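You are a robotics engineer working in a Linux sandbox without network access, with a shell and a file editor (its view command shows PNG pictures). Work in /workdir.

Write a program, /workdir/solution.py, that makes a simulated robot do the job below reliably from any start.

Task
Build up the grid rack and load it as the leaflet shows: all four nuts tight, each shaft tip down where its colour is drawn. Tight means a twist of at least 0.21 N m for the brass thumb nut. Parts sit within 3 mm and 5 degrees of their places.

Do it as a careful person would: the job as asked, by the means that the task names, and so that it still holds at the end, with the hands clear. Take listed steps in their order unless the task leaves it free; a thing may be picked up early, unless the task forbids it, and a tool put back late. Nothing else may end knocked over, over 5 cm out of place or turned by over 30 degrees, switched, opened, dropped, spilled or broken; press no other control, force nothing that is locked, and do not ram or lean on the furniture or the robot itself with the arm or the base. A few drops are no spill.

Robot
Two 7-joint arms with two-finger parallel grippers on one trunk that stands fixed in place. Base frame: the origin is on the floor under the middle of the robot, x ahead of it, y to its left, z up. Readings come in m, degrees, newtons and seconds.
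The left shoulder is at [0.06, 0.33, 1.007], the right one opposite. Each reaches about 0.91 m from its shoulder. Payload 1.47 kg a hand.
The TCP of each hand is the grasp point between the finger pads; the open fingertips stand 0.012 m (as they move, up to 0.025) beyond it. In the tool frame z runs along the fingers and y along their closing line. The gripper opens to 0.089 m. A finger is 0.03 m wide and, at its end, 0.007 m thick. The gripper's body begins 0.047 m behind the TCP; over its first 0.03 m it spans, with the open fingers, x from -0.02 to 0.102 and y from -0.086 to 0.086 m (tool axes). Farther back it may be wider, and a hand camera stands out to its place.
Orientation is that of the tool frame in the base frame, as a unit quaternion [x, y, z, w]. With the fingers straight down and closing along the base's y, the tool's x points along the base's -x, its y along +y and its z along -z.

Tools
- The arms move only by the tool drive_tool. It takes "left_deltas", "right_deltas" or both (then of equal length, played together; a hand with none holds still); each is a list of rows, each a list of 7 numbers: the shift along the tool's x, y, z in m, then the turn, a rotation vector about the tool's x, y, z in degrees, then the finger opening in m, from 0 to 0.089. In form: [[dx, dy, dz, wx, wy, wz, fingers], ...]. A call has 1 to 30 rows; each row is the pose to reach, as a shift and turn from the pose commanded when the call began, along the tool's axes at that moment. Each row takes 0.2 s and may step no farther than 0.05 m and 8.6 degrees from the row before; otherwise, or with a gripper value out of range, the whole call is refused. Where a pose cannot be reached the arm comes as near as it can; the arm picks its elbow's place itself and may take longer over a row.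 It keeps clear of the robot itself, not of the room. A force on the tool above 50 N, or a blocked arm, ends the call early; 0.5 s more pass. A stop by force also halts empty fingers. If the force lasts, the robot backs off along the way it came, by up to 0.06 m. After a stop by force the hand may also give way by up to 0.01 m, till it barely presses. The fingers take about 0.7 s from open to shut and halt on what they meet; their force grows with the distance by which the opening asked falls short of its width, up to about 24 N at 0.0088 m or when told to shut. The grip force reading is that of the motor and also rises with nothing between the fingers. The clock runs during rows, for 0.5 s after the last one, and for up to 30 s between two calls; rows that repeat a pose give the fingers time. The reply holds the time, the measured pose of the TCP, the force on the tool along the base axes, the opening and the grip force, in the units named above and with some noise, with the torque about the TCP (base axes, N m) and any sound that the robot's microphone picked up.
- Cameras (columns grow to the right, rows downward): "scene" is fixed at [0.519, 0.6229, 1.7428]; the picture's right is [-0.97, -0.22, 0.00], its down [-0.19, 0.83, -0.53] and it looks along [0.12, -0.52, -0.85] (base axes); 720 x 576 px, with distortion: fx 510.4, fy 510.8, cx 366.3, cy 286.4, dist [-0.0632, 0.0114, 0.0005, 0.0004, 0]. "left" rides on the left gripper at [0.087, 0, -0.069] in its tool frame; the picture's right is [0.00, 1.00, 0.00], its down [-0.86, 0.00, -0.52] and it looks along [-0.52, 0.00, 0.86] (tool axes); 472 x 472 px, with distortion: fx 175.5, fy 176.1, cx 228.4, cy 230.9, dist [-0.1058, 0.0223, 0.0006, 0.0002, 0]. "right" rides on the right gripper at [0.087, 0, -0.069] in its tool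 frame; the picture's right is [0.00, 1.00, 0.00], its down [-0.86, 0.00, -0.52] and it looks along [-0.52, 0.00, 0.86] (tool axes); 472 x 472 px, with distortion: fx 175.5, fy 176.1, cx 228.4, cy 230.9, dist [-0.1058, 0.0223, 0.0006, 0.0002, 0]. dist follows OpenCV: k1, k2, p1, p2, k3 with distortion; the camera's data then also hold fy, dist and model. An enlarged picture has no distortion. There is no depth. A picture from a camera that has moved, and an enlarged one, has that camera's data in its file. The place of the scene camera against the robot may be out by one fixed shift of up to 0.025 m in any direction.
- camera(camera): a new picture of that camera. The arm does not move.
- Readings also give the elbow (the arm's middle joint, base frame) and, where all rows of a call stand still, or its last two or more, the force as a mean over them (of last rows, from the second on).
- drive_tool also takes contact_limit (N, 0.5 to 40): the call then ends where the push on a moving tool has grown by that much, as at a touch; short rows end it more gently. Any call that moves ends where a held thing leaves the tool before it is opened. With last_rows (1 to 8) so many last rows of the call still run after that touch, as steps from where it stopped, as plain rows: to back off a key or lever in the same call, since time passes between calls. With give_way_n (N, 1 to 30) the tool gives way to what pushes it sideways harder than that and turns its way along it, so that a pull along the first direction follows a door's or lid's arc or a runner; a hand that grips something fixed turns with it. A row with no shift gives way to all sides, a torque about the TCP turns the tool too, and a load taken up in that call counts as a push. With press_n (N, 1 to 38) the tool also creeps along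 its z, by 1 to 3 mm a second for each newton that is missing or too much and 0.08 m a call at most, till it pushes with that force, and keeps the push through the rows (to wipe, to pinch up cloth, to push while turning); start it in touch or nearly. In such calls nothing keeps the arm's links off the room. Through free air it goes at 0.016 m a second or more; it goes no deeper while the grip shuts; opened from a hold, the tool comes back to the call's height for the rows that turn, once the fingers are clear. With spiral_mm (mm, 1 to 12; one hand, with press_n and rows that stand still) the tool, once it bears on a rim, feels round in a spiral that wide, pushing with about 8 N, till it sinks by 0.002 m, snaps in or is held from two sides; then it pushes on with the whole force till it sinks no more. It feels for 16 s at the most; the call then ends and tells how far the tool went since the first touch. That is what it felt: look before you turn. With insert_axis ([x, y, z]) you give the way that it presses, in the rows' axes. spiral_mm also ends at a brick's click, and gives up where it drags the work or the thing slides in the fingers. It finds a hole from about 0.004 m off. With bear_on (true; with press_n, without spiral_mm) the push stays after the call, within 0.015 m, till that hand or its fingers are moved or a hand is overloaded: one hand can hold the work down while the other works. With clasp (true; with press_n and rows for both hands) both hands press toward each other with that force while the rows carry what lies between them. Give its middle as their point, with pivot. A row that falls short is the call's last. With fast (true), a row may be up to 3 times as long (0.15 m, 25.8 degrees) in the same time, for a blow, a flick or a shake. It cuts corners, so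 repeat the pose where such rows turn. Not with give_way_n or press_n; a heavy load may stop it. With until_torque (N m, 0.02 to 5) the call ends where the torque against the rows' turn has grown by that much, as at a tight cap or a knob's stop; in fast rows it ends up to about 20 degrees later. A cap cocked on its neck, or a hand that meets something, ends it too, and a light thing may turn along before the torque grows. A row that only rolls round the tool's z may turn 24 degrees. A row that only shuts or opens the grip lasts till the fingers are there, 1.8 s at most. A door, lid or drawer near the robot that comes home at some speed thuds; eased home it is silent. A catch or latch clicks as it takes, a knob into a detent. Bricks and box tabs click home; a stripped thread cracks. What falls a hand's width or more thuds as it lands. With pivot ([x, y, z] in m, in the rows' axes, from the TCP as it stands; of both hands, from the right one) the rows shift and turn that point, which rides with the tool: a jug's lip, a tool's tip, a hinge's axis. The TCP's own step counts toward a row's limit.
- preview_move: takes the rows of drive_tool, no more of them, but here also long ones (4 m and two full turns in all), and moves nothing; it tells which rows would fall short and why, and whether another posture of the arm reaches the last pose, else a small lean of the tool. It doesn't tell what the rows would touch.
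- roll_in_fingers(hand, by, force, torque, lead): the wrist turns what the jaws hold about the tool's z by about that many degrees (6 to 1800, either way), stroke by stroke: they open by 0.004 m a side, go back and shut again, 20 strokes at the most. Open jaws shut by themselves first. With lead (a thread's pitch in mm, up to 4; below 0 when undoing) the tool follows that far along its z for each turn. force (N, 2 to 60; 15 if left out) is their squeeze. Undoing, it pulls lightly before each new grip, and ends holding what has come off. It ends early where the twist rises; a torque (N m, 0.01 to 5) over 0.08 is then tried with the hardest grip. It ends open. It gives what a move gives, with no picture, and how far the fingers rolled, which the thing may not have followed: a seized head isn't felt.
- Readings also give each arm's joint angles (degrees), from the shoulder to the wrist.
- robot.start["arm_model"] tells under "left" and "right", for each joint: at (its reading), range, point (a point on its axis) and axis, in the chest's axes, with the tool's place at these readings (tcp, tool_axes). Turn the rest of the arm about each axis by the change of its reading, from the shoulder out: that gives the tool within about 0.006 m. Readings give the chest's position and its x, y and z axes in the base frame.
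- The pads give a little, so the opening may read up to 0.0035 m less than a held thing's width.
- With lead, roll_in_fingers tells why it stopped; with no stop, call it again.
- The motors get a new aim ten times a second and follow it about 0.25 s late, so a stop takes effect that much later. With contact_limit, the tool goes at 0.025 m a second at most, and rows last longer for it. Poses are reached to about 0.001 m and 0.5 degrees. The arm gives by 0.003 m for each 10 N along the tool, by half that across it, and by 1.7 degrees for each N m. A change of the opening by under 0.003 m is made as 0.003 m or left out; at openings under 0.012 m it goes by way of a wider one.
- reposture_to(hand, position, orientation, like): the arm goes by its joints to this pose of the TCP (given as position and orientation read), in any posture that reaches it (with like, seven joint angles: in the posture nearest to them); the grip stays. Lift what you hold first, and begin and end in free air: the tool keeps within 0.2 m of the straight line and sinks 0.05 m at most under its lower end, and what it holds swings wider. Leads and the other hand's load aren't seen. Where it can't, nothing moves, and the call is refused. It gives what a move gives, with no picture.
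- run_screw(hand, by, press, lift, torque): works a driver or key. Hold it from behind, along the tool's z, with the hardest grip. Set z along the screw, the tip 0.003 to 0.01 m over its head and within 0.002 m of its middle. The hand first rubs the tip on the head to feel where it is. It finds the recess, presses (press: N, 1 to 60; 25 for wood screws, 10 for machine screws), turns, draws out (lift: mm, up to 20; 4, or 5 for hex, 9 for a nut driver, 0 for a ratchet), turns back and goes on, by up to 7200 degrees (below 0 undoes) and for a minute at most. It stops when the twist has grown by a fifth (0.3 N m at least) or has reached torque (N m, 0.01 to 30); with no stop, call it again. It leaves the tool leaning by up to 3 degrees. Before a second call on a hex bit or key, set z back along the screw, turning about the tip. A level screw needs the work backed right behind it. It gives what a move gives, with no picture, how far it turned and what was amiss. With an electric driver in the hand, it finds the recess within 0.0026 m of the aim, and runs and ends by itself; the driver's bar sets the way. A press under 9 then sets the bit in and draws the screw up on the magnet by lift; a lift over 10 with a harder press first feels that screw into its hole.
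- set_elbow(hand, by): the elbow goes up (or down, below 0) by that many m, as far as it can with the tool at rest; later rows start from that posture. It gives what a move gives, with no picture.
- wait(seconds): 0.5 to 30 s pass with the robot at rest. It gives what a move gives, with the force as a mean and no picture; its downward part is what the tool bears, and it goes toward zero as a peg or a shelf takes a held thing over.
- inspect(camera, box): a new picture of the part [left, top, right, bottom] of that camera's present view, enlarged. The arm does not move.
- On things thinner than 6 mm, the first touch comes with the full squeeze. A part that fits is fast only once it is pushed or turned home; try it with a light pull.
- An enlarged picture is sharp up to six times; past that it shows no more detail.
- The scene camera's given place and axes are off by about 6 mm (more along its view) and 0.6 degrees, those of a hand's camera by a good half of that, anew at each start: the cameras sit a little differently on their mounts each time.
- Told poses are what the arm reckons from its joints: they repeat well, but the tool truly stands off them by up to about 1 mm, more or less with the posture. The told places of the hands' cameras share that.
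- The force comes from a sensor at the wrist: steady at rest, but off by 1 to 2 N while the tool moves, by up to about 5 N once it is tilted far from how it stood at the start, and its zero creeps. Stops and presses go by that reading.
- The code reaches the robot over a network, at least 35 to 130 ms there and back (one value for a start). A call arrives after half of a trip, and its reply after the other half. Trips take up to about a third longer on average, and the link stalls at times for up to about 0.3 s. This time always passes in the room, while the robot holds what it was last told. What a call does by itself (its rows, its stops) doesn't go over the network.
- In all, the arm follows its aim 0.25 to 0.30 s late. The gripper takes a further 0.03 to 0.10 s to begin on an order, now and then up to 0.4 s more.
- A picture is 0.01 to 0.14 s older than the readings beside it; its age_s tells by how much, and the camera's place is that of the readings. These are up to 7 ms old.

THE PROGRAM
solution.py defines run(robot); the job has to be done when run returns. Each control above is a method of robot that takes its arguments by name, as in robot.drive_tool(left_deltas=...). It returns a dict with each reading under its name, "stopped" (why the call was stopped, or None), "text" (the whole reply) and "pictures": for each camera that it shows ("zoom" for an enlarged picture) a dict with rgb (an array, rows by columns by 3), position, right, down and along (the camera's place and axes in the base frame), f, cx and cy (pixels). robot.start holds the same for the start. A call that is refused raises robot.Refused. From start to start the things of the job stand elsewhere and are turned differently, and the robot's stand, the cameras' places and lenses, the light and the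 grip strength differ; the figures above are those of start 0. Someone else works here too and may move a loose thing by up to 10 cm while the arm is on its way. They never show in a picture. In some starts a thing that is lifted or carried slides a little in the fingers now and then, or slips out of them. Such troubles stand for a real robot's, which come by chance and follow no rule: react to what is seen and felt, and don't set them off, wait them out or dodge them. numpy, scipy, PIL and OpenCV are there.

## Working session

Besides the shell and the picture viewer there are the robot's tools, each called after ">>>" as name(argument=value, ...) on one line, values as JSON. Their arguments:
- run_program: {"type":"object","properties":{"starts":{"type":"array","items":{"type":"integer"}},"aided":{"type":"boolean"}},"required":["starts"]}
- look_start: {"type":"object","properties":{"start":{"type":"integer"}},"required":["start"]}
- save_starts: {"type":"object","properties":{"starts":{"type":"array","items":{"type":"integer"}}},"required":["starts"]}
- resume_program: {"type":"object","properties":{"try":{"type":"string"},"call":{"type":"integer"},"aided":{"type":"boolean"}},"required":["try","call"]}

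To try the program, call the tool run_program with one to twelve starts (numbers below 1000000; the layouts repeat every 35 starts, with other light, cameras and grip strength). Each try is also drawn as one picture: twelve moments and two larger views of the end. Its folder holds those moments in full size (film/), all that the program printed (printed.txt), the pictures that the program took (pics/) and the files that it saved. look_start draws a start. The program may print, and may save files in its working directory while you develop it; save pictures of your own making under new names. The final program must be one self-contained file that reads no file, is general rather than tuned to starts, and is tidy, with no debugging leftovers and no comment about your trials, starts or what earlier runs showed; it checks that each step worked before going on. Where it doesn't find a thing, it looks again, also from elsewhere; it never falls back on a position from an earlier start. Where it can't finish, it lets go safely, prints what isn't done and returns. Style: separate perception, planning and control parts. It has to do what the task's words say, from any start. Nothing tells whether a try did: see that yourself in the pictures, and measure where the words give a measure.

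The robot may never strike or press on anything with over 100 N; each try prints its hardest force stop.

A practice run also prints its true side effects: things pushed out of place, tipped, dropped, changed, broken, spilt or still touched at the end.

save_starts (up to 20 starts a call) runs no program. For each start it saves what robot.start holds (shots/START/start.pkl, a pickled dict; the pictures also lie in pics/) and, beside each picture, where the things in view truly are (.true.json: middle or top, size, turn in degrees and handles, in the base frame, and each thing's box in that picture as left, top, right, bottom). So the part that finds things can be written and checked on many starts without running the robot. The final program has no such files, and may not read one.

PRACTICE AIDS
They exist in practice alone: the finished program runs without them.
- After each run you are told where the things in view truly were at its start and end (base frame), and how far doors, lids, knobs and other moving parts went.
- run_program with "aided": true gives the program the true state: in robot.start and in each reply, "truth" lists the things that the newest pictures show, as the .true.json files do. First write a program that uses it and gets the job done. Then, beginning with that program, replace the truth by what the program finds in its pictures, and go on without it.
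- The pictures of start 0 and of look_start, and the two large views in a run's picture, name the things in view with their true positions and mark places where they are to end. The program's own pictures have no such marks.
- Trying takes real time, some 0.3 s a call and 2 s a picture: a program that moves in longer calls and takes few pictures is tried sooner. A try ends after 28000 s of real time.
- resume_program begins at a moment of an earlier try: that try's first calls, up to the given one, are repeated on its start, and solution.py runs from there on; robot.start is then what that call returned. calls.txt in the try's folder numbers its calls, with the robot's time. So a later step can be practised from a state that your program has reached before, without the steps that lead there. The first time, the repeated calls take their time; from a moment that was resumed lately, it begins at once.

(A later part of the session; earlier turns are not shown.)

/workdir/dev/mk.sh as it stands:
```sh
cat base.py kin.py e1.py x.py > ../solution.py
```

```bash
cd /workdir; cat src/b_see.py | sed -n 1,400p
```

```text
# ---------------------------------------------------------------------------
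# Perception
# ---------------------------------------------------------------------------
# Hue, its spread, the least and the most saturation, and the least brightness.
COLOURS = {"red": (355, 16, 0.5, 1, 0.13), "blue": (222, 20, 0.45, 1, 0.13), "orange": (23, 10, 0.55, 1, 0.13),
           "brass": (48, 13, 0.33, 1, 0.13), "steel": (0, 180, 0, 0.17, 0.3)}


def colour_mask(rgb, name):
    hue, spread, least, most, brightness = COLOURS[name]
    h, s, v = cv2.split(cv2.cvtColor(np.nan_to_num(rgb).astype(np.float32) / 255, cv2.COLOR_RGB2HSV))
    return (np.abs(wrapped(h - hue)) <= spread) & (s >= least) & (s <= most) & (v > brightness)


class View:
    """A picture with its camera's place and colour cast corrected, and the spheres that block its sight."""

    def __init__(self, picture, mount=np.zeros(6), cast=1.0, blockers=None):
        self.rgb = (picture["rgb"] / cast).astype(np.float32)
        axes = np.array([picture["right"], picture["down"], picture["along"]], float).T
        self.told = Pose(np.array(picture["position"], float), Rotation.from_matrix(axes).as_matrix())
        self.focal = np.array([picture["f"], picture.get("fy", picture["f"])], float)
        self.centre = np.array([picture["cx"], picture["cy"]], float) - 0.5
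        self.lens = np.array(picture.get("dist", np.zeros(5)), float)
        self.size = np.array(self.rgb.shape[1::-1])
        self.blockers = blockers
        self.pose = nudged(self.told, mount)

    def project(self, points):
        local = (points - self.pose.p) @ self.pose.R
        depth = np.maximum(local[..., 2], 1e-3)
        x, y = local[..., 0] / depth, local[..., 1] / depth
        k1, k2, p1, p2, k3 = self.lens
        r2 = np.minimum(x * x + y * y, 6.0)
        radial = 1 + r2 * (k1 + r2 * (k2 + r2 * k3))
        return np.stack([x * radial + 2 * p1 * x * y + p2 * (r2 + 2 * x * x),
                         y * radial + 2 * p2 * x * y + p1 * (r2 + 2 * y * y)], -1) * self.focal + self.centre

    def rays(self, pixels):
        flat = cv2.undistortPoints(((pixels - self.centre) / self.focal)[:, None], np.eye(3), self.lens)[:, 0]
        return np.column_stack([flat, np.ones(len(flat))]) @ self.pose.R.T

    def at_height(self, pixels, height):
        """Where the pixels' lines of sight meet level planes."""
        rays = self.rays(pixels)
        return self.pose.p + rays * ((height - self.pose.p[2]) / np.minimum(rays[:, 2], -1e-3))[:, None]

    def scale(self, points):
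        """Pixels to the metre at these points."""
        return self.focal[0] / np.maximum((points - self.pose.p) @ self.pose.R[:, 2], 1e-3)

    def shows(self, points):
        pixels = self.project(points)
        inside = ((pixels > 2) & (pixels < self.size - 3)).all(-1)
        sight, centres = points - self.pose.p, self.blockers[:, :3] - self.pose.p
        share = np.clip(sight @ centres.T / (sight ** 2).sum(1, keepdims=True), 0, 1)
        miss = np.linalg.norm(share[:, :, None] * sight[:, None] - centres, axis=2)
        return inside & (miss > self.blockers[:, 3]).all(1)

    def sample(self, pixels):
        pixels = pixels.astype(np.float32)
        return cv2.remap(self.rgb, pixels[..., 0], pixels[..., 1], cv2.INTER_LINEAR, borderValue=(np.nan,) * 3)

    def only(self, colour):
        """The same view with nothing in it but one colour."""
        view = copy.copy(self)
        view.rgb = cv2.GaussianBlur(np.dstack([colour_mask(self.rgb, colour)] * 3) * np.float32(255), (0, 0), 0.8)
        return view

    def within(self, frame):
        """The same view in the coordinates of another frame."""
        view = copy.copy(self)
        view.pose = compose(inverse(frame), self.pose)
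        return view

    def colours(self, points):
        return self.sample(self.project(points)[None])

    def share_of(self, colour, points):
        """Which part of the points that the view shows has this colour."""
        shown = self.shows(points)
        return colour_mask(self.colours(points), colour)[0][shown].sum() / max(1, shown.sum())

    def from_above(self, centre, half, step):
        """The level plane round centre, redrawn with x down the rows, and each cell's point."""
        x, y = (np.arange(-round(h / step), round(h / step) + 1) * step for h in half)
        points = centre + np.stack(np.meshgrid(x, y, [0.0], indexing="ij"), -1)[:, :, 0]
        return self.sample(self.project(points)), points


# An outline is an array of rows: a point of an edge, and the direction along that edge.
def ring(radius, centre=(0.0, 0.0), z=0.0, count=36):
    turn = np.arange(count) * 2 * np.pi / count
    outward = np.column_stack([np.cos(turn), np.sin(turn), np.zeros(count)])
    return np.hstack([outward * radius + [*centre, z], np.cross(UP, outward)])


def rectangle(half, centre=(0.0, 0.0), counts=(6, 6)):
    rows = []
    for sign in (-1, 1):
        rows += [[x * half[0], sign * half[1], 0, -sign, 0, 0] for x in np.linspace(-0.8, 0.8, counts[0])]
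        rows += [[sign * half[0], y * half[1], 0, 0, sign, 0] for y in np.linspace(-0.8, 0.8, counts[1])]
    return np.array(rows) + [*centre, 0, 0, 0, 0]


def hole(outline):
    return outline * [1, 1, 1, -1, -1, -1]


RACK_OUTLINE = np.vstack([rectangle(PLATE_HALF, counts=(20, 20))]
                         + [hole(rectangle([SQUARE_HALF] * 2, cell)) for cell in CELLS])
PLATE_OUTLINE = np.vstack([rectangle(PLATE_HALF, counts=(24, 24))] + [hole(ring(CELL_RADIUS, cell)) for cell in CELLS]
                          + [hole(ring(CORNER_HOLE_RADIUS, corner, count=16)) for corner in CORNERS])
STUD_OUTLINE = ring(STUD_TOP_RADIUS)
BORE_OUTLINE = ring(SPACER_BORE_RADIUS)
SPACER_OUTLINE = np.vstack([ring(SPACER_RADIUS - 0.0003), ring(SPACER_MOUTH_RADIUS)])
NUT_OUTLINE = np.vstack([ring(NUT_RADIUS - 0.0002), ring(NUT_BORE_RADIUS, count=24)])
CAP_OUTLINE = ring(HEAD_RADIUS, z=-0.003, count=60)
LYING_SPACER_OUTLINE = rectangle((SPACER_LENGTH / 2, SPACER_RADIUS), counts=(24, 6))
NEST_POINTS = rectangle(np.array(NEST_HALF) - 0.004, counts=(12, 12))[:, :3] - UP * NEST_DEPTH


def placed(pose, points):
    return pose.p + points[:, :3] @ pose.R.T


def edge_field(image):
    """Each cell's edge direction with its angle doubled; strong edges have length one."""
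    dx, dy = (np.nan_to_num(cv2.Sobel(image, cv2.CV_32F, *order)) / 8 for order in ((0, 1), (1, 0)))
    xx, yy, xy = (cv2.GaussianBlur(part.sum(2), (0, 0), 0.7) for part in (dx * dx, dy * dy, dx * dy))
    return np.dstack([xx - yy, 2 * xy]) / (xx + yy + 40)[..., None]


def matches(view, outline, centre, half, step, rises=(0.0,), yaws=(0.0,), least=0.3):
    """Upright poses near centre at which the view shows the outline, as (score, pose), best first."""
    reach = int(np.linalg.norm(outline[:, :2], axis=1).max() / step) + 2
    templates = []
    for yaw in yaws:
        cells = np.round(placed(upright([0, 0, 0], yaw), outline)[:, :2] / step).astype(int) + reach
        doubled = 2 * (np.arctan2(outline[:, 4], outline[:, 3]) + np.radians(yaw + 90))
        template = np.zeros((2 * reach + 1, 2 * reach + 1, 2), np.float32)
        np.add.at(template, tuple(cells.T), np.column_stack([np.cos(doubled), np.sin(doubled)]) / len(outline))
        templates.append(template)
    found = []
    for rise in rises:
        image, points = view.from_above(centre + UP * rise, np.array(half) + reach * step, step)
        field = edge_field(image)
        scores = np.array([cv2.matchTemplate(field, template, cv2.TM_CCORR) for template in templates])
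        best = scores.max(0)
        peaks = (best > least) & (best == cv2.dilate(best, np.ones((reach, reach), np.uint8)))
        found += [(best[i, j], upright(points[i + reach, j + reach], yaws[scores[:, i, j].argmax()]))
                  for i, j in zip(*np.nonzero(peaks))]
    return sorted(found, key=lambda match: -match[0])


Edges = namedtuple("Edges", "view points pixels normals sought")


def find_edges(view, outline, pose, reach):
    """The strongest edge within reach across each point of the outline that the view shows."""
    outline = outline[view.shows(placed(pose, outline))]
    if not len(outline):
        return Edges(view, outline[:, :3], np.zeros((0, 2)), np.zeros((0, 2)), 0)
    points = placed(pose, outline)
    pixels = view.project(points)
    tangents = view.project(points + outline[:, 3:] @ pose.R.T * 1e-4) - pixels
    normals = tangents[:, ::-1] * [1, -1] / (np.linalg.norm(tangents, axis=1, keepdims=True) + 1e-9)
    span = max(3.0, reach * np.median(view.scale(points)))
    offsets = np.linspace(-span, span, 2 * int(span * 1.5) + 1)
    profiles = view.sample(pixels[:, None] + normals[:, None] * offsets[:, None])
    slopes = cv2.GaussianBlur(profiles[:, 2:] - profiles[:, :-2], (7, 1), 1.2) / (offsets[2] - offsets[0])
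    strength = np.nan_to_num(np.linalg.norm(slopes, axis=2))
    peak = (np.sqrt(strength) * (1 - 0.4 * (offsets[1:-1] / span) ** 2)).argmax(1)
    top = strength[np.arange(len(peak)), peak]
    weight = np.maximum(0, strength - 0.6 * top[:, None]) * (np.abs(np.arange(len(offsets) - 2) - peak[:, None]) < 5)
    shift = weight @ offsets[1:-1] / (weight.sum(1) + 1e-9)
    good = (top > 3.0) & (peak > 0) & (peak < len(offsets) - 3)
    return Edges(view, outline[good, :3], (pixels + normals * shift[:, None])[good], normals[good], len(outline))


def edge_misses(edges, pose):
    """How far, in metres, the outline at this pose lies from the edges."""
    points = placed(pose, edges.points)
    return ((edges.view.project(points) - edges.pixels) * edges.normals).sum(1) / edges.view.scale(points)


def agreement(found, pose):
    """Which part of the points sought lies on an edge."""
    hits = sum((np.abs(edge_misses(edges, pose)) < 0.0003 + 0.7 / edges.view.scale(pose.p)).sum() for edges in found)
    return hits / max(20, sum(edges.sought for edges in found))


def fit(views, outline, guess, freedom, reach):
    """The pose at which the outline best lies on the views' edges, and how well it does.

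    freedom holds how far each of the six coordinates may be off the guess (metres and
    degrees in the thing's own axes). The outline may be a function of view and pose."""
    freedom = np.array([*freedom[:3], *np.radians(freedom[3:])])
    free = np.eye(6)[freedom > 0] * freedom
    change = np.zeros(len(free))
    for span in np.geomspace(reach, 0.0008, 5):
        pose = nudged(guess, change @ free)
        found = [find_edges(view, outline(view, pose) if callable(outline) else outline, pose, span) for view in views]

        def misses(trial):
            moved = nudged(guess, trial @ free)
            return np.concatenate([edge_misses(edges, moved) * 4 / span for edges in found] + [0.3 * trial])

        change = least_squares(misses, change, bounds=(-1, 1), loss="cauchy", xtol=1e-4, ftol=1e-4).x
    pose = nudged(guess, change @ free)
    return pose, agreement(found, pose)


def find_rack(view, centre, half, rise, yaws):
    """The rack's frame: the plate with square holes that has the orange base round it."""
    for _, pose in matches(view, RACK_OUTLINE, centre, half, 0.003, np.arange(-rise, rise + 0.001, 0.02), yaws)[:12]:
        if view.share_of("orange", placed(pose, NEST_POINTS)) > 0.2:
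            pose, quality = fit([view], RACK_OUTLINE, pose, (0.02, 0.02, 0.04, 0, 0, 5), 0.006)
            if quality > 0.5:
                return pose
    return None


def calibrate(views, rack):
    """One camera's mounting error and the rack's frame from views all round the rack."""
    change = np.zeros(10)
    spread = np.array([0.004] * 3 + [0.008] * 3 + [0.05] * 3 + [0.1])

    def apply(trial):
        for view in views:
            view.pose = nudged(view.told, trial[:6] * spread[:6])
        return nudged(rack, np.insert(trial[6:] * spread[6:], 3, [0, 0]))

    for span in (0.012, 0.008, 0.005, 0.003, 0.002, 0.0015):
        pose = apply(change)
        found = [find_edges(view, RACK_OUTLINE, pose, span) for view in views]

        def misses(trial):
            moved = apply(trial)
            return np.concatenate([edge_misses(edges, moved) * 4 / span for edges in found] + [0.5 * trial])

        change = least_squares(misses, change, loss="cauchy", xtol=1e-5, ftol=1e-5).x
    pose = apply(change)
    return change[:6] * spread[:6], pose, agreement(found, pose)


def colour_cast(views, rack):
    """How one camera tints what is grey, from the rack's lower plate."""
    spots = placed(rack, np.array([(x, y, 0.0) for x in (-0.07, 0.0, 0.07) for y in (-0.04, 0.04)]))
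    colours = np.vstack([view.colours(spots)[0] for view in views])
    return np.nanmedian(colours / (colours.mean(1, keepdims=True) + 1), axis=0)


def blobs(mask, least):
    """The pixels, as columns and rows, of each patch of a mask."""
    count, labels, stats, _ = cv2.connectedComponentsWithStats(mask.astype(np.uint8))
    return [np.argwhere(labels == k)[:, ::-1].astype(float) for k in range(1, count) if stats[k, 4] >= least]


def find_map(view):
    """The leaflet's view from above: the colours of its discs and their pixels, in the order of CELLS."""
    discs = [(colour, patch.mean(0), len(patch))
             for colour in SHAFTS for patch in blobs(colour_mask(view.rgb, colour), 5)]
    cells = np.array(CELLS)
    ends = np.array([(x, y * 0.15) for x in (-0.05, 0, 0.05) for y in (-1, 1)])
    gaps = (cells[:, None] + cells[None]).reshape(-1, 2) / 2
    gaps = gaps[np.linalg.norm(gaps[:, None] - cells, axis=2).min(1) > 0.03]
    for _, middle, area in discs:
        group = sorted((disc for disc in discs if 0.5 < disc[2] / area < 2), key=lambda disc: np.linalg.norm(disc[1] - middle))[:6]
        if len(group) < 6:
            continue
        sights = view.rays(np.array([disc[1] for disc in group]))
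        leftward = unit(np.cross(UP, sights.mean(0)))
        flat = (sights / np.linalg.norm(sights, axis=1, keepdims=True)) @ np.array([np.cross(unit(sights.mean(0)), leftward), leftward]).T
        flat -= flat.mean(0)
        lengthwise = np.linalg.svd(flat)[2][0]
        lengthwise *= np.sign(lengthwise[1])
        order = np.argsort(-flat @ [lengthwise[1], -lengthwise[0]]).reshape(2, 3)
        order = np.take_along_axis(order, np.argsort((flat @ lengthwise)[order], axis=1), 1).ravel()
        pixels = np.array([group[k][1] for k in order])
        warp = cv2.findHomography(cells, pixels)[0]
        if warp is None:
            continue
        at_cells, at_ends, at_gaps = (cv2.perspectiveTransform(spots[None], warp) for spots in (cells, ends, gaps))
        if (np.abs(at_cells - pixels).max() < 0.2 * np.sqrt(area) + 0.3
                and colour_mask(view.sample(at_ends), "orange").mean() > 0.6
                and not any(colour_mask(view.sample(at_gaps), colour).any() for colour in SHAFTS)):
            return [group[k][0] for k in order], pixels
    return None


def leaflet_frame(view, pixels, table):
    """The middle of the leaflet's board, with x up its slope and y to the left, from the map's discs."""
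    rises = np.array(CELLS)[:, 0] * MAP_SCALE * np.sin(np.radians(LEAFLET_SLANT))
    discs = view.at_height(pixels, table + MAP_HEIGHT + rises)
    yaw = heading(np.array(CELLS)[:, 1] @ (discs - discs.mean(0))) - 90
    chart = Pose(discs.mean(0), rotation(UP, yaw) @ rotation([0, 1, 0], -LEAFLET_SLANT))
    return Pose(at(chart, *LEAFLET_MIDDLE_FROM_MAP), chart.R)


def apart(parts):
    """The parts without those that take up the place of an earlier one."""
    def core(part):
        return at(part.pose, 0, 0, -part.kind.stretches[0][1] / 2)

    kept = []
    for part in parts:
        if all(other.kind != part.kind or np.linalg.norm(core(part) - core(other)) > 1.5 * part.kind.stretches[0][2]
               for other in kept):
            kept.append(part)
    return kept


def locate(view, outline, guess, within, rise=0.0):
    """A level, round face that lies within a distance of the guess, or None; rise is its play in height."""
    step = max(np.linalg.norm(outline[:, :2], axis=1).max() / 20, 1 / view.scale(guess))
    rises = np.linspace(-rise, rise, 2 * int(rise / 0.004) + 1) if rise > 0.004 else [0.0]
    found = matches(view, outline, guess, (within, within), step, rises, least=0.4)
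    if not found:
        return None
    return fit([view], outline, found[0][1], (within, within, rise, 0, 0, 0), max(2 * step, 0.001))[0].p


def find_top(view, kind, guess, within, rise=0.0, plugged=False):
    """The middle of an upright part's top face near the guess, or None; plugged if a stud stands out of it."""
    if kind.colour in SHAFTS:
        return locate(view.only(kind.colour), CAP_OUTLINE, guess, within, rise)
    outline = NUT_OUTLINE if kind == NUT else SPACER_OUTLINE
    top = locate(view, outline[:36] if plugged else outline, guess, within, rise)
    if top is None or (kind == NUT and view.share_of("brass", placed(upright(top, 0.0), ring(0.0095))) < 0.5):
        return None
    return top


def plate_outline(view, pose):
    """The grid plate's edges without those whose wall faces the camera and so shows a second edge."""
    toward = (view.pose.p - pose.p) @ pose.R - PLATE_OUTLINE[:, :3]
    return PLATE_OUTLINE[(toward * np.cross(PLATE_OUTLINE[:, 3:], UP)).sum(1) < 0.08 * toward[:, 2]]


def fit_plate(view, guesses):
    """The frame of the grid plate's top face near the first of the guesses that leads to it, or None."""
    best, least = None, 0.5
    for pose in guesses:
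        for _ in range(2):
            pose, quality = fit([view], plate_outline, pose, (0.015, 0.015, 0.025, 10, 10, 6), 0.008)
            if quality > 0.6:
                return pose
        if quality > least:
            best, least = pose, quality
    return best


def find_plate(view, rack, centre, half, rises, slopes=((0, 0),)):
    """The frame of the grid plate's top face, in planes that slope by these angles about x and y; or None.

    The rack's lower plate has the same border and is passed over."""
    def is_other(pose):
        return pose is not None and np.linalg.norm(pose.p - rack.p) > 0.035

    for about_x, about_y in slopes:
        plane = Pose(centre, rotation([1, 0, 0], about_x) @ rotation([0, 1, 0], about_y))
        found = matches(view.within(plane), PLATE_OUTLINE, np.zeros(3), half, 0.004, rises, np.arange(-90, 90, 4))
        pose = fit_plate(view, list(filter(is_other, (compose(plane, pose) for _, pose in found)))[:2])
        if is_other(pose):
            return pose
    return None


def find_spacers(view, centre, half):
    """The spacers that stand near centre, with their tops at its height."""
    spacers = []
    for _, pose in matches(view, SPACER_OUTLINE, centre, half, 0.001, least=0.6)[:12]:
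        pose, _ = fit([view], SPACER_OUTLINE, pose, (0.005, 0.005, 0, 0, 0, 0), 0.002)
        face, bore = (np.median(view.colours(placed(pose, ring(radius)))[0], axis=0) for radius in (0.0083, 0.0035))
        if face.min() > 0.7 * face.max() and face.min() > 1.5 * bore.max():
            spacers.append(Part(SPACER, pose))
    return apart(spacers)


def find_nuts(view, floor):
    """The nuts that lie flat at the height floor."""
    nuts = []
    for patch in blobs(colour_mask(view.rgb, "brass"), 12):
        spots = view.at_height(patch, floor + NUT_HEIGHT)
        if 0.015 < np.ptp(spots, axis=0).max() < 0.09:
            for _, pose in matches(view, NUT_OUTLINE, spots.mean(0), np.ptp(spots, axis=0)[:2] / 2, 0.001)[:3]:
                pose, quality = fit([view], NUT_OUTLINE, pose, (0.01, 0.01, 0, 0, 0, 0), 0.005)
                if quality > 0.5 and view.share_of("brass", placed(pose, ring(0.0095))) > 0.6:
                    nuts.append(Part(NUT, pose))
    return apart(nuts)


def sideways(view, pose):
    """In a round part's frame: the camera's place, and unit vectors square to the axis toward it and aside."""
    eye = (view.pose.p - pose.p) @ pose.R
    toward = unit(eye * [1, 1, 0] + [1e-9, 0, 0])
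    return eye, toward, np.array([-toward[1], toward[0], 0.0])
```

```bash
cd /workdir; cat src/b_see.py | sed -n 400,680p; ls runs 2>/dev/null | tail -20; ls -d /workdir/*/ ; cat src/y.py | head -80
```

```text
def flanks(sight, radius, depths):
    """The two straight borders of a round stretch."""
    eye, toward, aside = sight
    near = min(0.9, radius / (eye @ toward + 1e-9))
    points = radius * (toward * near + np.outer([-1, 1], aside) * np.sqrt(1 - near ** 2))
    points = (points - np.multiply.outer(depths, [UP, UP])).reshape(-1, 3)
    return np.hstack([points, np.tile(UP, (len(points), 1))])


def arc(sight, radius, depth, span=1.0, count=15):
    """The part of a rim that lies on the camera's side, or with a radius below zero on the far side."""
    _, toward, aside = sight
    turn = np.linspace(-span, span, count)[:, None]
    return np.hstack([(toward * np.cos(turn) + aside * np.sin(turn)) * radius - UP * depth,
                      aside * np.cos(turn) - toward * np.sin(turn)])


def head_outline(view, pose):
    """The borders of the colour on a shaft's cap and band."""
    sight = eye, toward, _ = sideways(view, pose)
    radius = SHAFT_BAND[2]
    rows = [flanks(sight, radius, (0.003, 0.005)), arc(sight, radius, SHAFT_CAP[1])]
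    if eye[2] > 0.6 * eye @ toward:
        rows.append(arc(sight, -radius, 0.003, 1.3))
    if abs(eye[2]) < 2 * eye @ toward:
        rows += [flanks(sight, radius, np.linspace(*SHAFT_BAND[:2], 7)[1:-1]),
                 arc(sight, radius, SHAFT_BAND[0]), arc(sight, radius, SHAFT_BAND[1])]
    return np.vstack(rows)


def find_axis(view, kind, cap):
    """The axis of a shaft that stands nearly upright, from the lower rims of its cap and its band as seen aslant."""
    view, pose, depths, middles = view.only(kind.colour), upright(cap, 0.0), (SHAFT_CAP[1], SHAFT_BAND_RIM), []
    for depth in depths:
        rim = arc(sideways(view, pose), SHAFT_BAND[2], depth, 1.13, 43)
        pose, quality = fit([view], rim, pose, (0.004, 0.004, 0, 0, 0, 0), 0.0025)
        if quality < 0.5:
            return UP
        middles.append(pose.p - UP * depth)
    return unit(middles[0] - middles[1])


def stem_outline(kind, view, pose):
    """The straight borders of a hanging shaft's or spacer's steel, well under its top."""
    stretches = [(0.03, SPACER_LENGTH, SPACER_RADIUS)] if kind == SPACER else [SHAFT_BODY, SHAFT_NECK, SHAFT_TIP]
    return np.vstack([flanks(sideways(view, pose), radius, np.arange(top + 0.002, bottom - 0.001, 0.002))
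                      for top, bottom, radius in stretches])


def bush_outline(kind):
    """The outline of a spacer or a nut, as a function of view and pose."""
    _, length, radius = kind.stretches[0]
    top = NUT_OUTLINE if kind == NUT else SPACER_OUTLINE
    bottom = top - [0, 0, kind.length, 0, 0, 0]
    if kind == NUT:
        bottom = np.vstack([ring(radius, z=-length), ring(NUT_BOSS_RADIUS, z=-kind.length, count=24), bottom[36:]])

    def outline(view, pose):
        sight = eye, toward, _ = sideways(view, pose)
        aside, level_with = eye @ toward, eye[2] + np.array([0.0, length])
        facing = level_with * [1, -1] > 0.2 * aside
        rows = [face for face, shown in zip((top, bottom), facing) if shown]
        slant = aside / np.hypot(aside, level_with.mean())
        if aside > 1.25 * radius and slant * length > 0.0025:
            rows.append(flanks(sight, radius, np.linspace(0, length, int(slant * length / 0.003) + 3)[1:-1]))
            span = min(1.4, np.arccos(radius / aside))
            rows += [arc(sight, radius, depth, span, 19) for depth, shown in zip((0.0, length), facing) if not shown]
            if kind == NUT and abs(eye[2]) < 0.3 * aside:
                rows += [flanks(sight, NUT_BOSS_RADIUS, (0.012, 0.0135)), arc(sight, NUT_BOSS_RADIUS, NUT_HEIGHT, 1.2, 11)]
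        elif kind == SPACER and eye[2] > 0:
            far_end = ring(SPACER_BORE_RADIUS, z=-length)
            at_mouth = eye + (far_end[:, :3] - eye) * eye[2] / level_with[1]
            rows.append(far_end[np.linalg.norm(at_mouth, axis=1) < 0.9 * SPACER_BORE_RADIUS])
        return np.vstack(rows or [top])

    return outline


def traced(views, kind):
    """The views as a round part is best traced in them, and its outline there."""
    if kind.colour in SHAFTS:
        return [view.only(kind.colour) for view in views], head_outline
    return views, bush_outline(kind)


def likeness(view, part):
    """How well the colours in the view suit a round part, up to one."""
    sight = sideways(view, part.pose)

    def share(colour, top, bottom, radius):
        points = np.vstack([arc(sight, radius, depth, 0.9, 5) for depth in np.linspace(top, bottom, 7)[1:-1]])
        return colour_mask(view.colours(placed(part.pose, points)), colour).mean()

    if part.kind.colour not in SHAFTS:
        return share(part.kind.colour, *part.kind.stretches[0][:2], 0.6 * part.kind.stretches[0][2])
    band, cap, waist, body = (share(part.kind.colour, *stretch) for stretch in (SHAFT_BAND, SHAFT_CAP, SHAFT_WAIST, SHAFT_BODY))
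    return 0.4 * band + 0.3 * cap + 0.15 * (share("steel", *SHAFT_BODY) + share("steel", *SHAFT_TIP)) - waist - body


def refit(view, part):
    """The part where a close view shows it after a small shift, or None."""
    if part.kind == PLATE:
        pose = fit_plate(view, [part.pose])
        return None if pose is None else Part(PLATE, pose)
    if part.lean < 8:
        top = find_top(view, part.kind, part.pose.p, 0.008)
        return None if top is None else Part(part.kind, Pose(top, part.pose.R))
    freedom = (0, 0.01, 0.01, 15, 0, 0) if abs(part.lean - 90) < 45 else (0.008, 0.008, 0, 0, 0, 0)
    pose, quality = fit(*traced([view], part.kind), part.pose, freedom, 0.004)
    return Part(part.kind, pose) if quality > 0.3 else None


def find_shafts(view, height):
    """The shafts that lie with their axes near this height."""
    found = []
    for kind in SHAFTS.values():
        for patch in blobs(colour_mask(view.rgb, kind.colour), 20):
            spots = view.at_height(patch, height)
            if not 0.03 < np.ptp(spots, axis=0).max() < 0.08:
                continue
            crossing, sight = spots.mean(0), unit(spots.mean(0) - view.pose.p)
            across = heading(np.linalg.svd(spots - crossing, full_matrices=False)[2][0])
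            guesses = []
            for axis in [level(across + side + turn) for side in (-90, 90) for turn in range(-30, 31, 10)]:
                parallax = 0.8 * HEAD_RADIUS * (sight @ axis) / np.linalg.norm(np.cross(sight, axis))
                guesses.append(Part(kind, pointing(crossing + axis * (np.mean(SHAFT_BAND[:2]) - parallax), axis)))
            guess = max(guesses, key=lambda shaft: likeness(view, shaft))
            shaft = refit(view, guess) if likeness(view, guess) > 0.3 else None
            if shaft is not None and likeness(view, shaft) > 0.6:
                found.append(shaft)
    return apart(sorted(found, key=lambda shaft: -likeness(view, shaft)))


# A place in a view where a part may lie: points along the line of sight, the depths under
# the part's top face at which that line may meet its axis, and the ways that axis may point.
Sighting = namedtuple("Sighting", "line depths axes")


def directions(count):
    """Unit vectors spread evenly over all sides, from straight up to straight down."""
    return [level(137.508 * k) * np.sqrt(1 - z * z) + UP * z for k, z in enumerate(np.linspace(1, -1, count))]


def sight_line(view, pixel, table):
    heights = table + np.arange(0.003, 0.235, 0.003)
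    return view.at_height(np.tile(pixel, (len(heights), 1)), heights)


def spacer_sightings(view, centre, radius, table):
    """Where a view may show a spacer: as a bar from its side, or as a ring from above."""
    floor, half, found = np.append(centre[:2], table), (radius, radius), []
    for score, pose in matches(view, LYING_SPACER_OUTLINE, floor, half, 0.002, (0.015, 0.045), np.arange(0, 180, 3), 0.4)[:24]:
        normal = np.cross(pose.p - view.pose.p, pose.R[:, 0])
        axes = [rotation(normal, pitch) @ pose.R[:, 0] for pitch in range(-60, 61, 4)]
        found.append((score, Sighting(sight_line(view, view.project(pose.p), table), (SPACER_LENGTH / 2,), axes)))
    for score, pose in matches(view, SPACER_OUTLINE, floor, half, 0.0015, (0.08, 0.11, 0.145), least=0.45)[:24]:
        if view.share_of("steel", placed(pose, ring(0.0083))) > 0.6:
            found.append((score, Sighting(sight_line(view, view.project(pose.p), table), (0.0,), directions(1000)[:80])))
    kept = []
    for _, sighting in sorted(found, key=lambda entry: -entry[0]):
        if all(other.depths != sighting.depths or np.linalg.norm(other.line[0] - sighting.line[0]) > 0.006 for other in kept):
            kept.append(sighting)
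    return kept


def sightings(view, kind, centre, radius, table):
    """Where a view may show a round part, however it lies; the likeliest first."""
    if kind == SPACER:
        return spacer_sightings(view, centre, radius, table)
    depths = (NUT_DISC / 2,) if kind == NUT else (np.mean(SHAFT_BAND[:2]), np.mean(SHAFT_CAP[:2]))
    return [Sighting(sight_line(view, patch.mean(0), table), depths, directions(200))
            for patch in sorted(blobs(colour_mask(view.rgb, kind.colour), 20), key=len, reverse=True)
            if 0.015 < np.ptp(view.at_height(patch, table), axis=0).max() < 0.15]


def edge_support(view, centre):
    """A function that weighs the view's edges for and against an outline at a pose, for each of many shifts."""
    shrink = min(1.0, 1 / (0.0011 * view.scale(centre)))
    field = edge_field(cv2.resize(view.rgb, None, fx=shrink, fy=shrink, interpolation=cv2.INTER_AREA))

    def support(outline, pose, shifts):
        points = placed(pose, outline)
        tangents = view.project(points + outline[:, 3:] @ pose.R.T * 1e-4) - view.project(points)
        doubled = -2 * np.arctan2(tangents[:, 1], tangents[:, 0])
        pixels = ((view.project(points + shifts[:, None]) + 0.5) * shrink - 0.5).astype(np.float32)
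        edges = cv2.remap(field, pixels[..., 0], pixels[..., 1], cv2.INTER_LINEAR)
        return (edges[..., 0] @ np.cos(doubled) + edges[..., 1] @ np.sin(doubled)) - 0.25 * len(outline)

    return support


def best_fits(views, kind, seeds, freedom):
    """The round parts that suit the views, from guesses at the pose; the best first."""
    tinted, outline = traced(views, kind)
    found = []
    for seed in seeds:
        pose, quality = fit(tinted, outline, seed, freedom, 0.003)
        part = Part(kind, pointing(pose.p, pose.R[:, 2]))
        if quality > 0.45 and max(likeness(view, part) for view in views) > 0.5:
            found.append((quality, part))
    return sorted(found, key=lambda entry: -entry[0])


def leading(seeds, count):
    return [pose for _, pose in sorted(seeds, key=lambda seed: -seed[0])[:count]]


def measure(views, kind, sighting, table):
    """The round parts, lying in any way, that views from several sides may show at a sighting, as (quality, part)."""
    tinted, outline = traced(views, kind)
    centre = sighting.line[len(sighting.line) // 5]
    supports = [edge_support(view, centre) for view in tinted]

    def best_shift(pose, shifts):
        score = sum(support(outline(view, pose), pose, shifts) for view, support in zip(tinted, supports))
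        score[pose.p[2] + shifts[:, 2] - max(0.0, pose.R[2, 2]) * kind.length < table - 0.005] = -np.inf
        return score.max(), shifted(pose, shifts[score.argmax()])

    seeds = [best_shift(pointing(centre + axis * depth, axis), sighting.line - centre)
             for axis, depth in itertools.product(sighting.axes, sighting.depths)]
    if kind == NUT:
        seeds = leading(seeds[:len(seeds) // 2], 2) + leading(seeds[len(seeds) // 2:], 2)
    else:
        slides = np.arange(-0.025, 0.0251, 0.001)
        seeds = leading([best_shift(pose, np.outer(slides, pose.R[:, 2])) for pose in leading(seeds, 8)], 3)
    return [(quality, part.reversed() if kind == SPACER and part.lean > 90 else part)
            for quality, part in best_fits(views, kind, seeds, (0.008, 0.008, 0.012, 20, 20, 0))]


def find_end_on(view, part, within):
    """An upright part that the view looks down on, with a spacer's lean from the far end of its bore; or None."""
    top, axis = find_top(view, part.kind, part.pose.p, within, 0.012), part.pose.R[:, 2]
    if top is not None and part.kind == SPACER:
        end = locate(view, BORE_OUTLINE, top - axis * SPACER_LENGTH, 0.005)
        axis = None if end is None else unit(top - end)
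    return None if top is None or axis is None else Part(part.kind, pointing(top, axis))


def swung(part, tool, reach):
    """The frames that a round part takes on as it swings up to this far between a tool's fingers."""
    closing = tool.R[:, 1]
    across = unit(np.cross(closing, part.pose.R[:, 2]))
    start = Pose(part.pose.p, np.column_stack([across, closing, np.cross(across, closing)]))
    return [turned(start, tool.p, closing, swing) for swing in np.arange(-reach, reach + 0.1, 1.5)]


def best_slides(view, outline, poses, slides):
    """Each pose after the slide that lays the outline best on the view's edges, as (score, pose)."""
    support = edge_support(view, poses[0].p)
    scores = [support(outline(view, pose), pose, slides) for pose in poses]
    return [(score.max(), shifted(pose, slides[score.argmax()])) for pose, score in zip(poses, scores)]


def find_held(view, part, tool, reach):
    """A round part that may have slid between the fingers of a tool, and swung up to this far; or None."""
    (tinted,), outline = traced([view], part.kind)
    steps = np.arange(-0.018, 0.0181, 0.001)
    slides = np.array(list(itertools.product(steps, (-0.001, 0.0, 0.001), steps))) @ tool.R.T
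    seeds = best_slides(tinted, outline, swung(part, tool, reach)[::2], slides)
    found = best_fits([view], part.kind, leading(seeds, 4), (0.006, 0.003, 0.006, 0, min(8, reach), 0))
    return found[0][1] if found else None


def find_swung(view, part, tool):
    """A shaft or spacer that hangs in a tool's fingers, swung as a view from the side shows it; or None."""
    outline, poses = functools.partial(stem_outline, part.kind), swung(part, tool, 45)
    slides = np.outer(np.arange(-0.009, 0.0091, 0.0005), np.cross(tool.R[:, 1], UP))
    _, seed = max(best_slides(view, outline, poses, slides), key=lambda seed: seed[0])
    pose, quality = fit([view], outline, seed, (0.003, 0, 0, 0, 2, 0), 0.0015)
    return Part(part.kind, pose) if quality > 0.35 else None
038_start28
038_start29
038_start30
038_start31
038_start32
038_start33
038_start34
039_start26
040_start351
040_start355
040_start359
040_start362
040_start365
040_start368
040_start372
040_start376
040_start379
040_start381
040_start383
040_start384
/workdir/__pycache__/
/workdir/dev/
/workdir/old/
/workdir/pics/
/workdir/runs/
/workdir/shots/
/workdir/src/
/workdir/start0/cat: src/y.py: No such file or directory
```

```bash
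cd /workdir; cat src/mk.sh; ls dev | head -100; cat dev/y.py 2>/dev/null | head -120; cat dev/ed.py; cat dev/lg.py
```

```text
cd /workdir/src
if [ -n "$1" ]; then cat [a-f]_*.py ../dev/dbg.py ../dev/$1 > ../solution.py; else cat [a-f]_*.py > ../solution.py; fi
python3 -m py_compile ../solution.py
acc.py
acc2.py
acc3.py
base.py
cal1.py
cal2.py
cal3.py
cal4.py
dbg.py
dg.py
e1.py
ed.py
ev.py
ex.py
examines.pkl
exl.py
fit1.py
fit2.py
geo.py
iktest.py
kin.py
lg.py
m.py
mk.sh
mk1.py
mkres.py
mock.py
ov.py
r1.py
r2.py
r3.py
r4.py
r5.py
r6.py
sm.py
t1.py
t10.py
t11.py
t12.py
t13.py
t14.py
t15.py
t16.py
t17.py
t2.py
t20.py
t21.py
t22.py
t23.py
t24.py
t25.py
t26.py
t27.py
t28.py
t3.py
t30.py
t31.py
t32.py
t33.py
t34.py
t35.py
t4.py
t40.py
t41.py
t42.py
t43.py
t44.py
t45.py
t5.py
t6.py
t7.py
t8.py
t9.py
tk.py
tq.py
tr.py
v.py
vis.py
vw.py
x.py
x0.npy
x1.py
x10.py
x11.py
x2.py
x3.py
x4.py
x5.py
x6.py
x7.py
x8.py
x9.py
x_fr.py
y.py
y1.py
z.py
zd.py
zi.py
import traceback
def fmt(x):
    if isinstance(x,Part): return '%s%s ax%s'%(x.kind.name[:5],(x.middle*1e3).round(1).tolist(),x.pose.R[:,2].round(3).tolist())
    if isinstance(x,Kind): return x.name
    if isinstance(x,Grip): return 'G(%s %s sp%.1f m%.1f)'%(x.side,fmt(x.pose),x.space*1e3,x.merit)
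    if isinstance(x,Pose): return 'P(%s z%s)'%((x.p*1e3).round(1).tolist(),x.R[:,2].round(3).tolist())
    if isinstance(x,np.ndarray): return str((x*1e3).round(1).tolist()) if x.size<=9 else 'arr'
    if isinstance(x,(list,tuple)): return '['+' '.join(fmt(y) for y in x[:6])+']'
    if isinstance(x,(float,np.floating)): return '%.4g'%x
    if isinstance(x,(str,int,type(None),np.bool_)): return str(x)
    return type(x).__name__
DEPTH=[0]
def spy(owner,name,top=False,args=True):
    g=globals(); f=g[name] if owner is None else getattr(owner,name)
    def w(*a,**k):
        if top: dbg('==',name,fmt([x for x in a[1:] if not isinstance(x,list)]))
        DEPTH[0]+=owner is None; t0=time.process_time()
        try: r=f(*a,**k)
        except Failure as e:
            if top and not getattr(e,'told',0): dbg('!!',name,e); e.told=1
            raise
        except Exception as e:
            if not getattr(e,'told',0): dbg('!! BUG',traceback.format_exc()); print('BUG',JOB.link.robot.n,name,repr(e)); e.told=1
            raise
        finally: DEPTH[0]-=owner is None
        if DEPTH[0]==0 and not top: dbg('>>',name,fmt([x for x in a if isinstance(x,(Pose,Part,Kind)) or (isinstance(x,np.ndarray) and x.size==3)]) if args else '','->',fmt(r).replace(', ',','),'%.1fs'%(time.process_time()-t0))
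        return r
    if owner is None: g[name]=w
    else: setattr(owner,name,w)
def eyed(name):
    f=getattr(Eye,name)
    def w(s,*a):
        v=f(s,*a); n=s.link.robot.n; T=s.link.readings.get('truth') or []
        d=dict(v.__dict__,rgb=cv2.imencode('.png',v.rgb.clip(0,255).astype(np.uint8))[1],told=tuple(v.told),pose=tuple(v.pose),tool=tuple(s.carrier()),truth=T,args=a,rack=tuple(JOB.bench.rack))
        with open('views.pkl','ab') as o: pickle.dump((n,d),o)
        if a and a[1]<.12:
            for t in T:
                if np.linalg.norm(np.array(t['centre'])[:2]-a[0][:2])<.025: dbg('   T',t['name'][-9:],t['centre'],'yaw',t['yaw'],'tilt',t['tilt'],t['foot_top_z'])
        return v
    setattr(Eye,name,w)
def snap(n):
    b=JOB.bench; P=lambda L:[(p.kind.name,tuple(p.pose)) for p in L]
    with open('bench.pkl','ab') as o: pickle.dump((n,dict(rack=tuple(b.rack),loose=P(b.loose),built=P(b.built),lost=P(b.lost),fix={k:[(tuple(s.frame),s.half) for s in v] for k,v in b.fixtures.items()},joints={s:h.joints for s,h in JOB.hands.items()})),o)
def tweak(): pass
def run(robot):
    global JOB
    for n in 'find_axis locate find_top refit measure find_held find_swung find_end_on fit_plate find_plate find_spacers find_nuts find_shafts calibrate turning_stroke plate_pitch leaflet_frame handover'.split(): spy(None,n,args=n in('locate','find_top','refit'))
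    for n in 'survey install free_nuts drag present restore_plate pick rearrange put_down unload seek tighten pass_shaft insert_shaft centre_shaft thread_plate review'.split(): spy(Job,n,True)
    for n in 'arrived examine workable shaft_offsets'.split(): spy(Job,n,args=False)
    eyed('zoom'); eyed('view')
    for n in 'install','rearrange','seek':
        def mk(f):
            def w(*a): snap(JOB.link.robot.n); return f(*a)
            return w
        setattr(Job,n,mk(getattr(Job,n)))
    import builtins; globals()['print']=lambda *a,**k: builtins.print(*a,**k) if 'file' in k else builtins.print(' '.join(map(str,a))[:400 if 'Traceback' in str(a) or 'line' in str(a) else 70])
    import os; dbg('cwd',os.getcwd()); tweak()
    JOB=Job(Log(robot))
    try: JOB.work(); print('end',len(JOB.bench.built))
    except Exception: print(traceback.format_exc()[-400:]); dbg(traceback.format_exc())
_in=Spanner.inch
def _inch(s):
    o=[]
    try:
        for t in _in(s): o.append(round(t*100)); yield t
    finally: dbg('TW',s.half,s.stroke.tilt,np.round(s.idle,2),o)
Spanner.inch=_inch
_ni=Spanner.nip
def _nip(s): dbg('NIP'); _ni(s)
Spanner.nip=_nip
def sub(f,a,b,n=1):
    s=open(f).read(); assert s.count(a)>=1,(f,a); assert n!=1 or s.count(a)==1,(f,a,s.count(a)); open(f,'w').write(s.replace(a,b))
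def cut(f,a,b,new):
    s=open(f).read(); assert s.count(a)==1,(f,a,s.count(a)); i=s.index(a); j=s.index(b,i) if b else len(s); open(f,'w').write(s[:i]+new+s[j:])
H,B,C,D,J=['/workdir/src/%s.py'%x for x in('a_head','b_see','c_plan','d_control','e_job')]
# lg.py RUN lo hi : compact log
import sys,re
run=sys.argv[1]; lo,hi=int(sys.argv[2]),int(sys.argv[3]); W=int(sys.argv[4]) if len(sys.argv)>4 else 150; n=0
for l in open(f'/workdir/runs/{run}/log.txt'):
    m=re.match(r'#(\d+) ',l)
    if m: n=int(m[1])
    if not lo<=n<=hi or re.match(r'#\d+ (inspect|camera)',l): continue
    m=re.match(r"#(\d+) t(\d+) (\w+) (\{.*?\}) p\[(.*?)\] q\[(.*?)\] F\[(.*?)\] T\[(.*?)\] w(\S+) g(\S+) ?(.*)",l)
    if m:
        o=re.sub(r"[{}' ]|_deltas|eft|ight|ontact_limit",'',m[4]); p=','.join('%.1f'%(float(x)*1e3) for x in m[5].split(','))
        l='%s %s %s p%s F%s w%.0f %s'%(m[1],'' if m[3]=='drive_tool' else m[3][:6],o,p,m[7].replace(' ',''),float(m[9])*1e3,m[11].replace('stopped early: ','')[:45])
    print(l.strip().replace(', ',',')[:W])
```

```bash
cd /workdir; grep -n "def likeliest" -A32 src/c_plan.py; grep -n "def explains" -A25 src/c_plan.py; grep -n "def search_pattern" -A14 src/c_plan.py;  grep -n "def stud_stations" -A14 src/c_plan.py; grep -n "^class Bench" -A95 src/c_plan.py
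```

```text
352:    def likeliest(self, candidates):
353-        """Of pairs of a quality and a newly seen part, the best that is no known part and rests on something."""
354-        rated = []
355-        for quality, part in candidates:
356-            misfit = 0.0 if part.kind.colour in SHAFTS else abs(self.hover(part))
357-            if misfit < 0.009 and part in apart(self.built + self.loose + [part]):
358-                rated.append((quality - 20 * max(0.0, misfit - 0.002), part))
359-        return max(rated, key=lambda entry: entry[0], default=(0.0, None))
360-
361-    def settled(self, part):
362-        """A round part that is seen about on the table, laid right onto it."""
363-        if part.kind == NUT and abs(part.lean - 90) > 78:
364-            axis = UP * np.sign(part.pose.R[2, 2])
365-            part = Part(NUT, pointing(part.middle + axis * NUT_HEIGHT / 2, axis))
366-        sunk = self.table - skin(part)[:, 2].min()
367-        return Part(part.kind, shifted(part.pose, UP * sunk)) if sunk > (-0.005 if part.kind == NUT else 0.0) else part
368-
369-
370-EASY_REACH = 0.016
371-
372-
373-def within_reach(model, pose, spare=EASY_REACH):
374-    """A pose drawn toward the shoulder till the arm has this much reach to spare."""
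375-    for _ in range(4):
376-        pose = shifted(pose, min(0.0, model.spare_reach(pose) - spare) * level(model.bearing(pose.p)))
377-    return pose
378-
379-
380-def rising(model, pose, height, slant=UP):
381-    """A way from a pose up to a height, at first as straight as the arm's reach allows."""
382-    rises = np.linspace(0, height - pose.p[2], int(max(0.0, height - pose.p[2]) / 0.035 + 1.9))[1:]
383-    spares = np.minimum(EASY_REACH, max(0.002, model.spare_reach(pose)) + 0.15 * np.maximum(0.0, rises - 0.1))
384-    return [pose] + [within_reach(model, shifted(pose, slant * rise), spare) for rise, spare in zip(rises, spares)]
337:    def explains(self, sighting, kind):
338-        """Whether the leaflet, or a known part that looks alike, lies on a line of sight."""
339-        alike = [part for part in self.loose + self.built
340-                 if part.kind == kind or (kind == SPACER and part.kind.colour in SHAFTS)]
341-        if clearance(sighting.line, 0.0, [solid for part in alike for solid in part_solids(part)]) < -0.001:
342-            return True
343-        return clearance(sighting.line, 0.0, self.fixtures.get("leaflet", [])) < 0.0
344-
345-    def hover(self, part):
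346-        """How high a round part would hover over what it rests on; below zero if sunk into it. It may stand in a cell."""
347-        points = skin(part)
348-        over_cells = np.linalg.norm(placed(inverse(self.rack), points)[:, None, :2] - CELLS, axis=2).min(1) < CELL_RADIUS
349-        gap = clearance(points[:, None], 0.0, self.obstacles())[~over_cells].min(initial=np.inf)
350-        return min(gap, points[:, 2].min() - self.table)
351-
352-    def likeliest(self, candidates):
353-        """Of pairs of a quality and a newly seen part, the best that is no known part and rests on something."""
354-        rated = []
355-        for quality, part in candidates:
356-            misfit = 0.0 if part.kind.colour in SHAFTS else abs(self.hover(part))
357-            if misfit < 0.009 and part in apart(self.built + self.loose + [part]):
358-                rated.append((quality - 20 * max(0.0, misfit - 0.002), part))
359-        return max(rated, key=lambda entry: entry[0], default=(0.0, None))
360-
361-    def settled(self, part):
362-        """A round part that is seen about on the table, laid right onto it."""
928:def search_pattern(yaw, step, rings):
929-    """Level shifts by which to feel for a hole: rings round the aim, each beginning along the heading yaw."""
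930-    shifts = [np.zeros(3)]
931-    for k in range(1, rings + 1):
932-        shifts += [level(yaw + turn) * step * k for turn in sorted(np.arange(0, 360, 60 / k), key=lambda turn: abs(wrapped(turn, 180)))]
933-    return shifts
934-
506:def stud_stations(model, held, stud, length, depth):
507-    """Tool poses for a held part of this length: beside a stud's top, over it, and lowered by depth.
508-
509-    The hand faces the stud aslant where the arm's joints would else line up."""
510-    def over(yaw):
511-        return standing(held, stud + UP * (length + 0.005), yaw)
512-
513-    def agility(yaw):
514-        joints = model.postures(over(yaw))
515-        usual = joints[(np.abs(joints[:, 2]) < 45) & (np.abs(joints[:, 4]) < 130)]
516-        return min(model.agility(usual).min(), 0.018) if len(usual) and model.spare_reach(over(yaw)) > 0.02 else 0.0
517-
518-    yaw = max(model.bearing(stud) + np.array([0, 35 * np.sign(model.shoulder[1])]), key=agility)
519-    return [shifted(over(yaw), UP * 0.012 - level(yaw) * 0.03), over(yaw), shifted(over(yaw), -UP * depth)]
520-
266:class Bench:
267-    """Where the things are."""
268-
269-    def __init__(self, rack):
270-        self.rack = rack
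271-        self.fixtures = {}
272-        self.plate_stand = None
273-        self.loose, self.built, self.lost = [], [], []
274-
275-    @property
276-    def table(self):
277-        return self.rack.p[2] - TABLE_DEPTH
278-
279-    def at(self, x, y, z):
280-        return at(self.rack, x, y, z)
281-
282-    def inward(self, points):
283-        """How far points lie from the table's front edge."""
284-        return (points - self.rack.p) @ self.rack.R[:, 0] - TABLE_FRONT
285-
286-    def obstacles(self, but=None):
287-        """All that stands on the table, but for one part."""
288-        solids = [slab(self.rack, PLATE_HALF, -TABLE_DEPTH, 0), slab(self.rack, (0.075, 0.148), -TABLE_DEPTH, -0.01)]
289-        solids += [slab(upright(self.at(*corner, 0), 0), [STUD_RADIUS], 0, STUD_HEIGHT) for corner in CORNERS]
290-        solids.append(slab(self.rack, NEST_HALF, -TABLE_DEPTH, FLANGE_HEIGHT - TABLE_DEPTH))
291-        solids += [solid for fixture in self.fixtures.values() for solid in fixture]
292-        return solids + [solid for part in self.loose + self.built if part is not but for solid in part_solids(part)]
293-
294-    def solids(self, but=None):
295-        return [slab(self.rack, (1.0, 1.0), -0.2, -TABLE_DEPTH), *self.obstacles(but)]
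296-
297-    def without(self, part):
298-        bench = copy.copy(self)
299-        bench.loose = [other for other in self.loose if other is not part]
300-        return bench
301-
302-    def finished(self):
303-        """The bench as it will be once the grid plate is on the rack."""
304-        bench = copy.copy(self)
305-        bench.loose = [part for part in self.loose if part.kind not in (SPACER, PLATE)]
306-        bench.fixtures = {**self.fixtures, "rack": [slab(self.rack, PLATE_HALF, 0, DECK_HEIGHT)]}
307-        return bench
308-
309-    def enter(self, parts):
310-        """Takes newly seen parts for loose ones."""
311-        self.loose = apart(self.built + parts + self.loose)[len(self.built):]
312-
313-    def lose(self, part):
314-        """Notes that a loose part has to be seen again before it counts as anywhere."""
315-        self.loose.remove(part)
316-        self.lost.append(part)
317-
318-    def enter_holders(self):
319-        """Notes the pegs, the stand and the tray in which the parts are laid out."""
320-        solids = self.fixtures["holders"] = []
321-
322-        def block(point, yaw, half, height):
323-            solids.append(slab(upright(np.append(point[:2], self.table), yaw), half, 0, height))
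324-
325-        for part in self.loose:
326-            if part.kind == SPACER:
327-                block(part.middle, heading(self.rack.R[:, 0]), (0.018, 0.033), SPACER_STAND_HEIGHT)
328-                block(part.middle, 0, [STUD_RADIUS], 0.038)
329-            elif part.kind == PLATE:
330-                self.plate_stand = upright(part.pose.p, wrapped(heading(part.pose.R[:, 0]), 180))
331-                for y, half in ((-0.04, (0.08, 0.006)), (0.04, (0.08, 0.006)), (0.0, (0.006, 0.04))):
332-                    block(at(part.pose, 0, y), heading(part.pose.R[:, 0]), half, PLATE_STAND_HEIGHT)
333-            elif part.kind != NUT:
334-                for depth, half, height in ((0.004, 0.004, 0.028), (0.1665, 0.0065, 0.045), (0.087, 0.087, 0.003)):
335-                    block(at(part.pose, 0, 0, -depth), heading(part.pose.R[:, 2]), (half, 0.029), height)
336-
337-    def explains(self, sighting, kind):
338-        """Whether the leaflet, or a known part that looks alike, lies on a line of sight."""
339-        alike = [part for part in self.loose + self.built
340-                 if part.kind == kind or (kind == SPACER and part.kind.colour in SHAFTS)]
341-        if clearance(sighting.line, 0.0, [solid for part in alike for solid in part_solids(part)]) < -0.001:
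342-            return True
343-        return clearance(sighting.line, 0.0, self.fixtures.get("leaflet", [])) < 0.0
344-
345-    def hover(self, part):
346-        """How high a round part would hover over what it rests on; below zero if sunk into it. It may stand in a cell."""
347-        points = skin(part)
348-        over_cells = np.linalg.norm(placed(inverse(self.rack), points)[:, None, :2] - CELLS, axis=2).min(1) < CELL_RADIUS
349-        gap = clearance(points[:, None], 0.0, self.obstacles())[~over_cells].min(initial=np.inf)
350-        return min(gap, points[:, 2].min() - self.table)
351-
352-    def likeliest(self, candidates):
353-        """Of pairs of a quality and a newly seen part, the best that is no known part and rests on something."""
354-        rated = []
355-        for quality, part in candidates:
356-            misfit = 0.0 if part.kind.colour in SHAFTS else abs(self.hover(part))
357-            if misfit < 0.009 and part in apart(self.built + self.loose + [part]):
358-                rated.append((quality - 20 * max(0.0, misfit - 0.002), part))
359-        return max(rated, key=lambda entry: entry[0], default=(0.0, None))
360-
361-    def settled(self, part):
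```

```bash
cd /workdir; for r in 372 379 351 355 384 362 383; do echo "=== $r"; grep -nE "^(#[0-9]+ )?.*(!!|== (rearrange|drag|seek|restore|unload))" runs/040_start$r/log.txt | cut -c1-150 | head -30; done
```

```text
=== 372
1011:!! pick the fingers missed the blue shaft
1015:== seek [blue shaft [659.0, -305.0, 779.8]]
1059:!! pick the fingers missed the blue shaft
1063:== seek [blue shaft [660.1, -305.9, 775.6]]
1288:!! pick the fingers missed the blue shaft
1292:== seek [blue shaft [658.6, -420.4, 779.8]]
=== 379
299:!! thread_plate the grid plate slipped out of the fingers
307:== seek [grid plate [764.5, -22.7, 914.4]]
320:== restore_plate [grid [781.0, -24.8, 910.0] ax[0.14, 0.089, 0.986]]
333:!! install the grid plate had to be moved first
=== 351
195:!! install the grid plate slipped out of the fingers
199:== seek [grid plate [778.7, 311.5, 937.1]]
207:== restore_plate [grid [804.6, 302.6, 764.6] ax[0.033, 0.003, 0.999]]
219:!! install the grid plate had to be moved first
223:== seek [grid plate [779.1, 309.8, 763.6]]
246:!! install the grid plate slipped out of the fingers
250:== seek [grid plate [779.9, 309.7, 930.9]]
258:== restore_plate [grid [824.4, 310.5, 764.4] ax[0.026, -0.0, 1.0]]
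270:!! install the grid plate had to be moved first
274:== seek [grid plate [781.3, 314.1, 766.8]]
949:!! present the red shaft slipped out of the fingers
953:== seek [red shaft [711.3, -241.3, 845.4]]
=== 355
91:!! present the spacer is not seen in the hand
103:!! present the spacer is not seen in the hand
105:== unload [Hand]
112:== seek [spacer [575.3, -92.7, 798.5]]
867:== seek [nut [720.7, 328.0, 778.8]]
=== 384
741:== seek [nut [771.2, 379.9, 780.2]]
959:!! insert_shaft the red shaft did not go in
981:!! insert_shaft the red shaft did not go in
983:== unload [Hand]
=== 362
59:== rearrange [nut[864.8, 199.3, 746.5] ax[0.0, 0.0, 1.0]]
61:== drag [nut[864.8, 199.3, 746.5] ax[0.0, 0.0, 1.0]]
71:== seek [nut [864.8, 199.3, 746.5]]
702:!! present the nut slipped out of the fingers
706:== seek [nut [584.5, 202.5, 792.4]]
1264:!! insert_shaft the red shaft did not go in
=== 383
1362:!! insert_shaft the blue shaft did not go in
1382:!! insert_shaft the blue shaft did not go in
1384:== unload [Hand]
```

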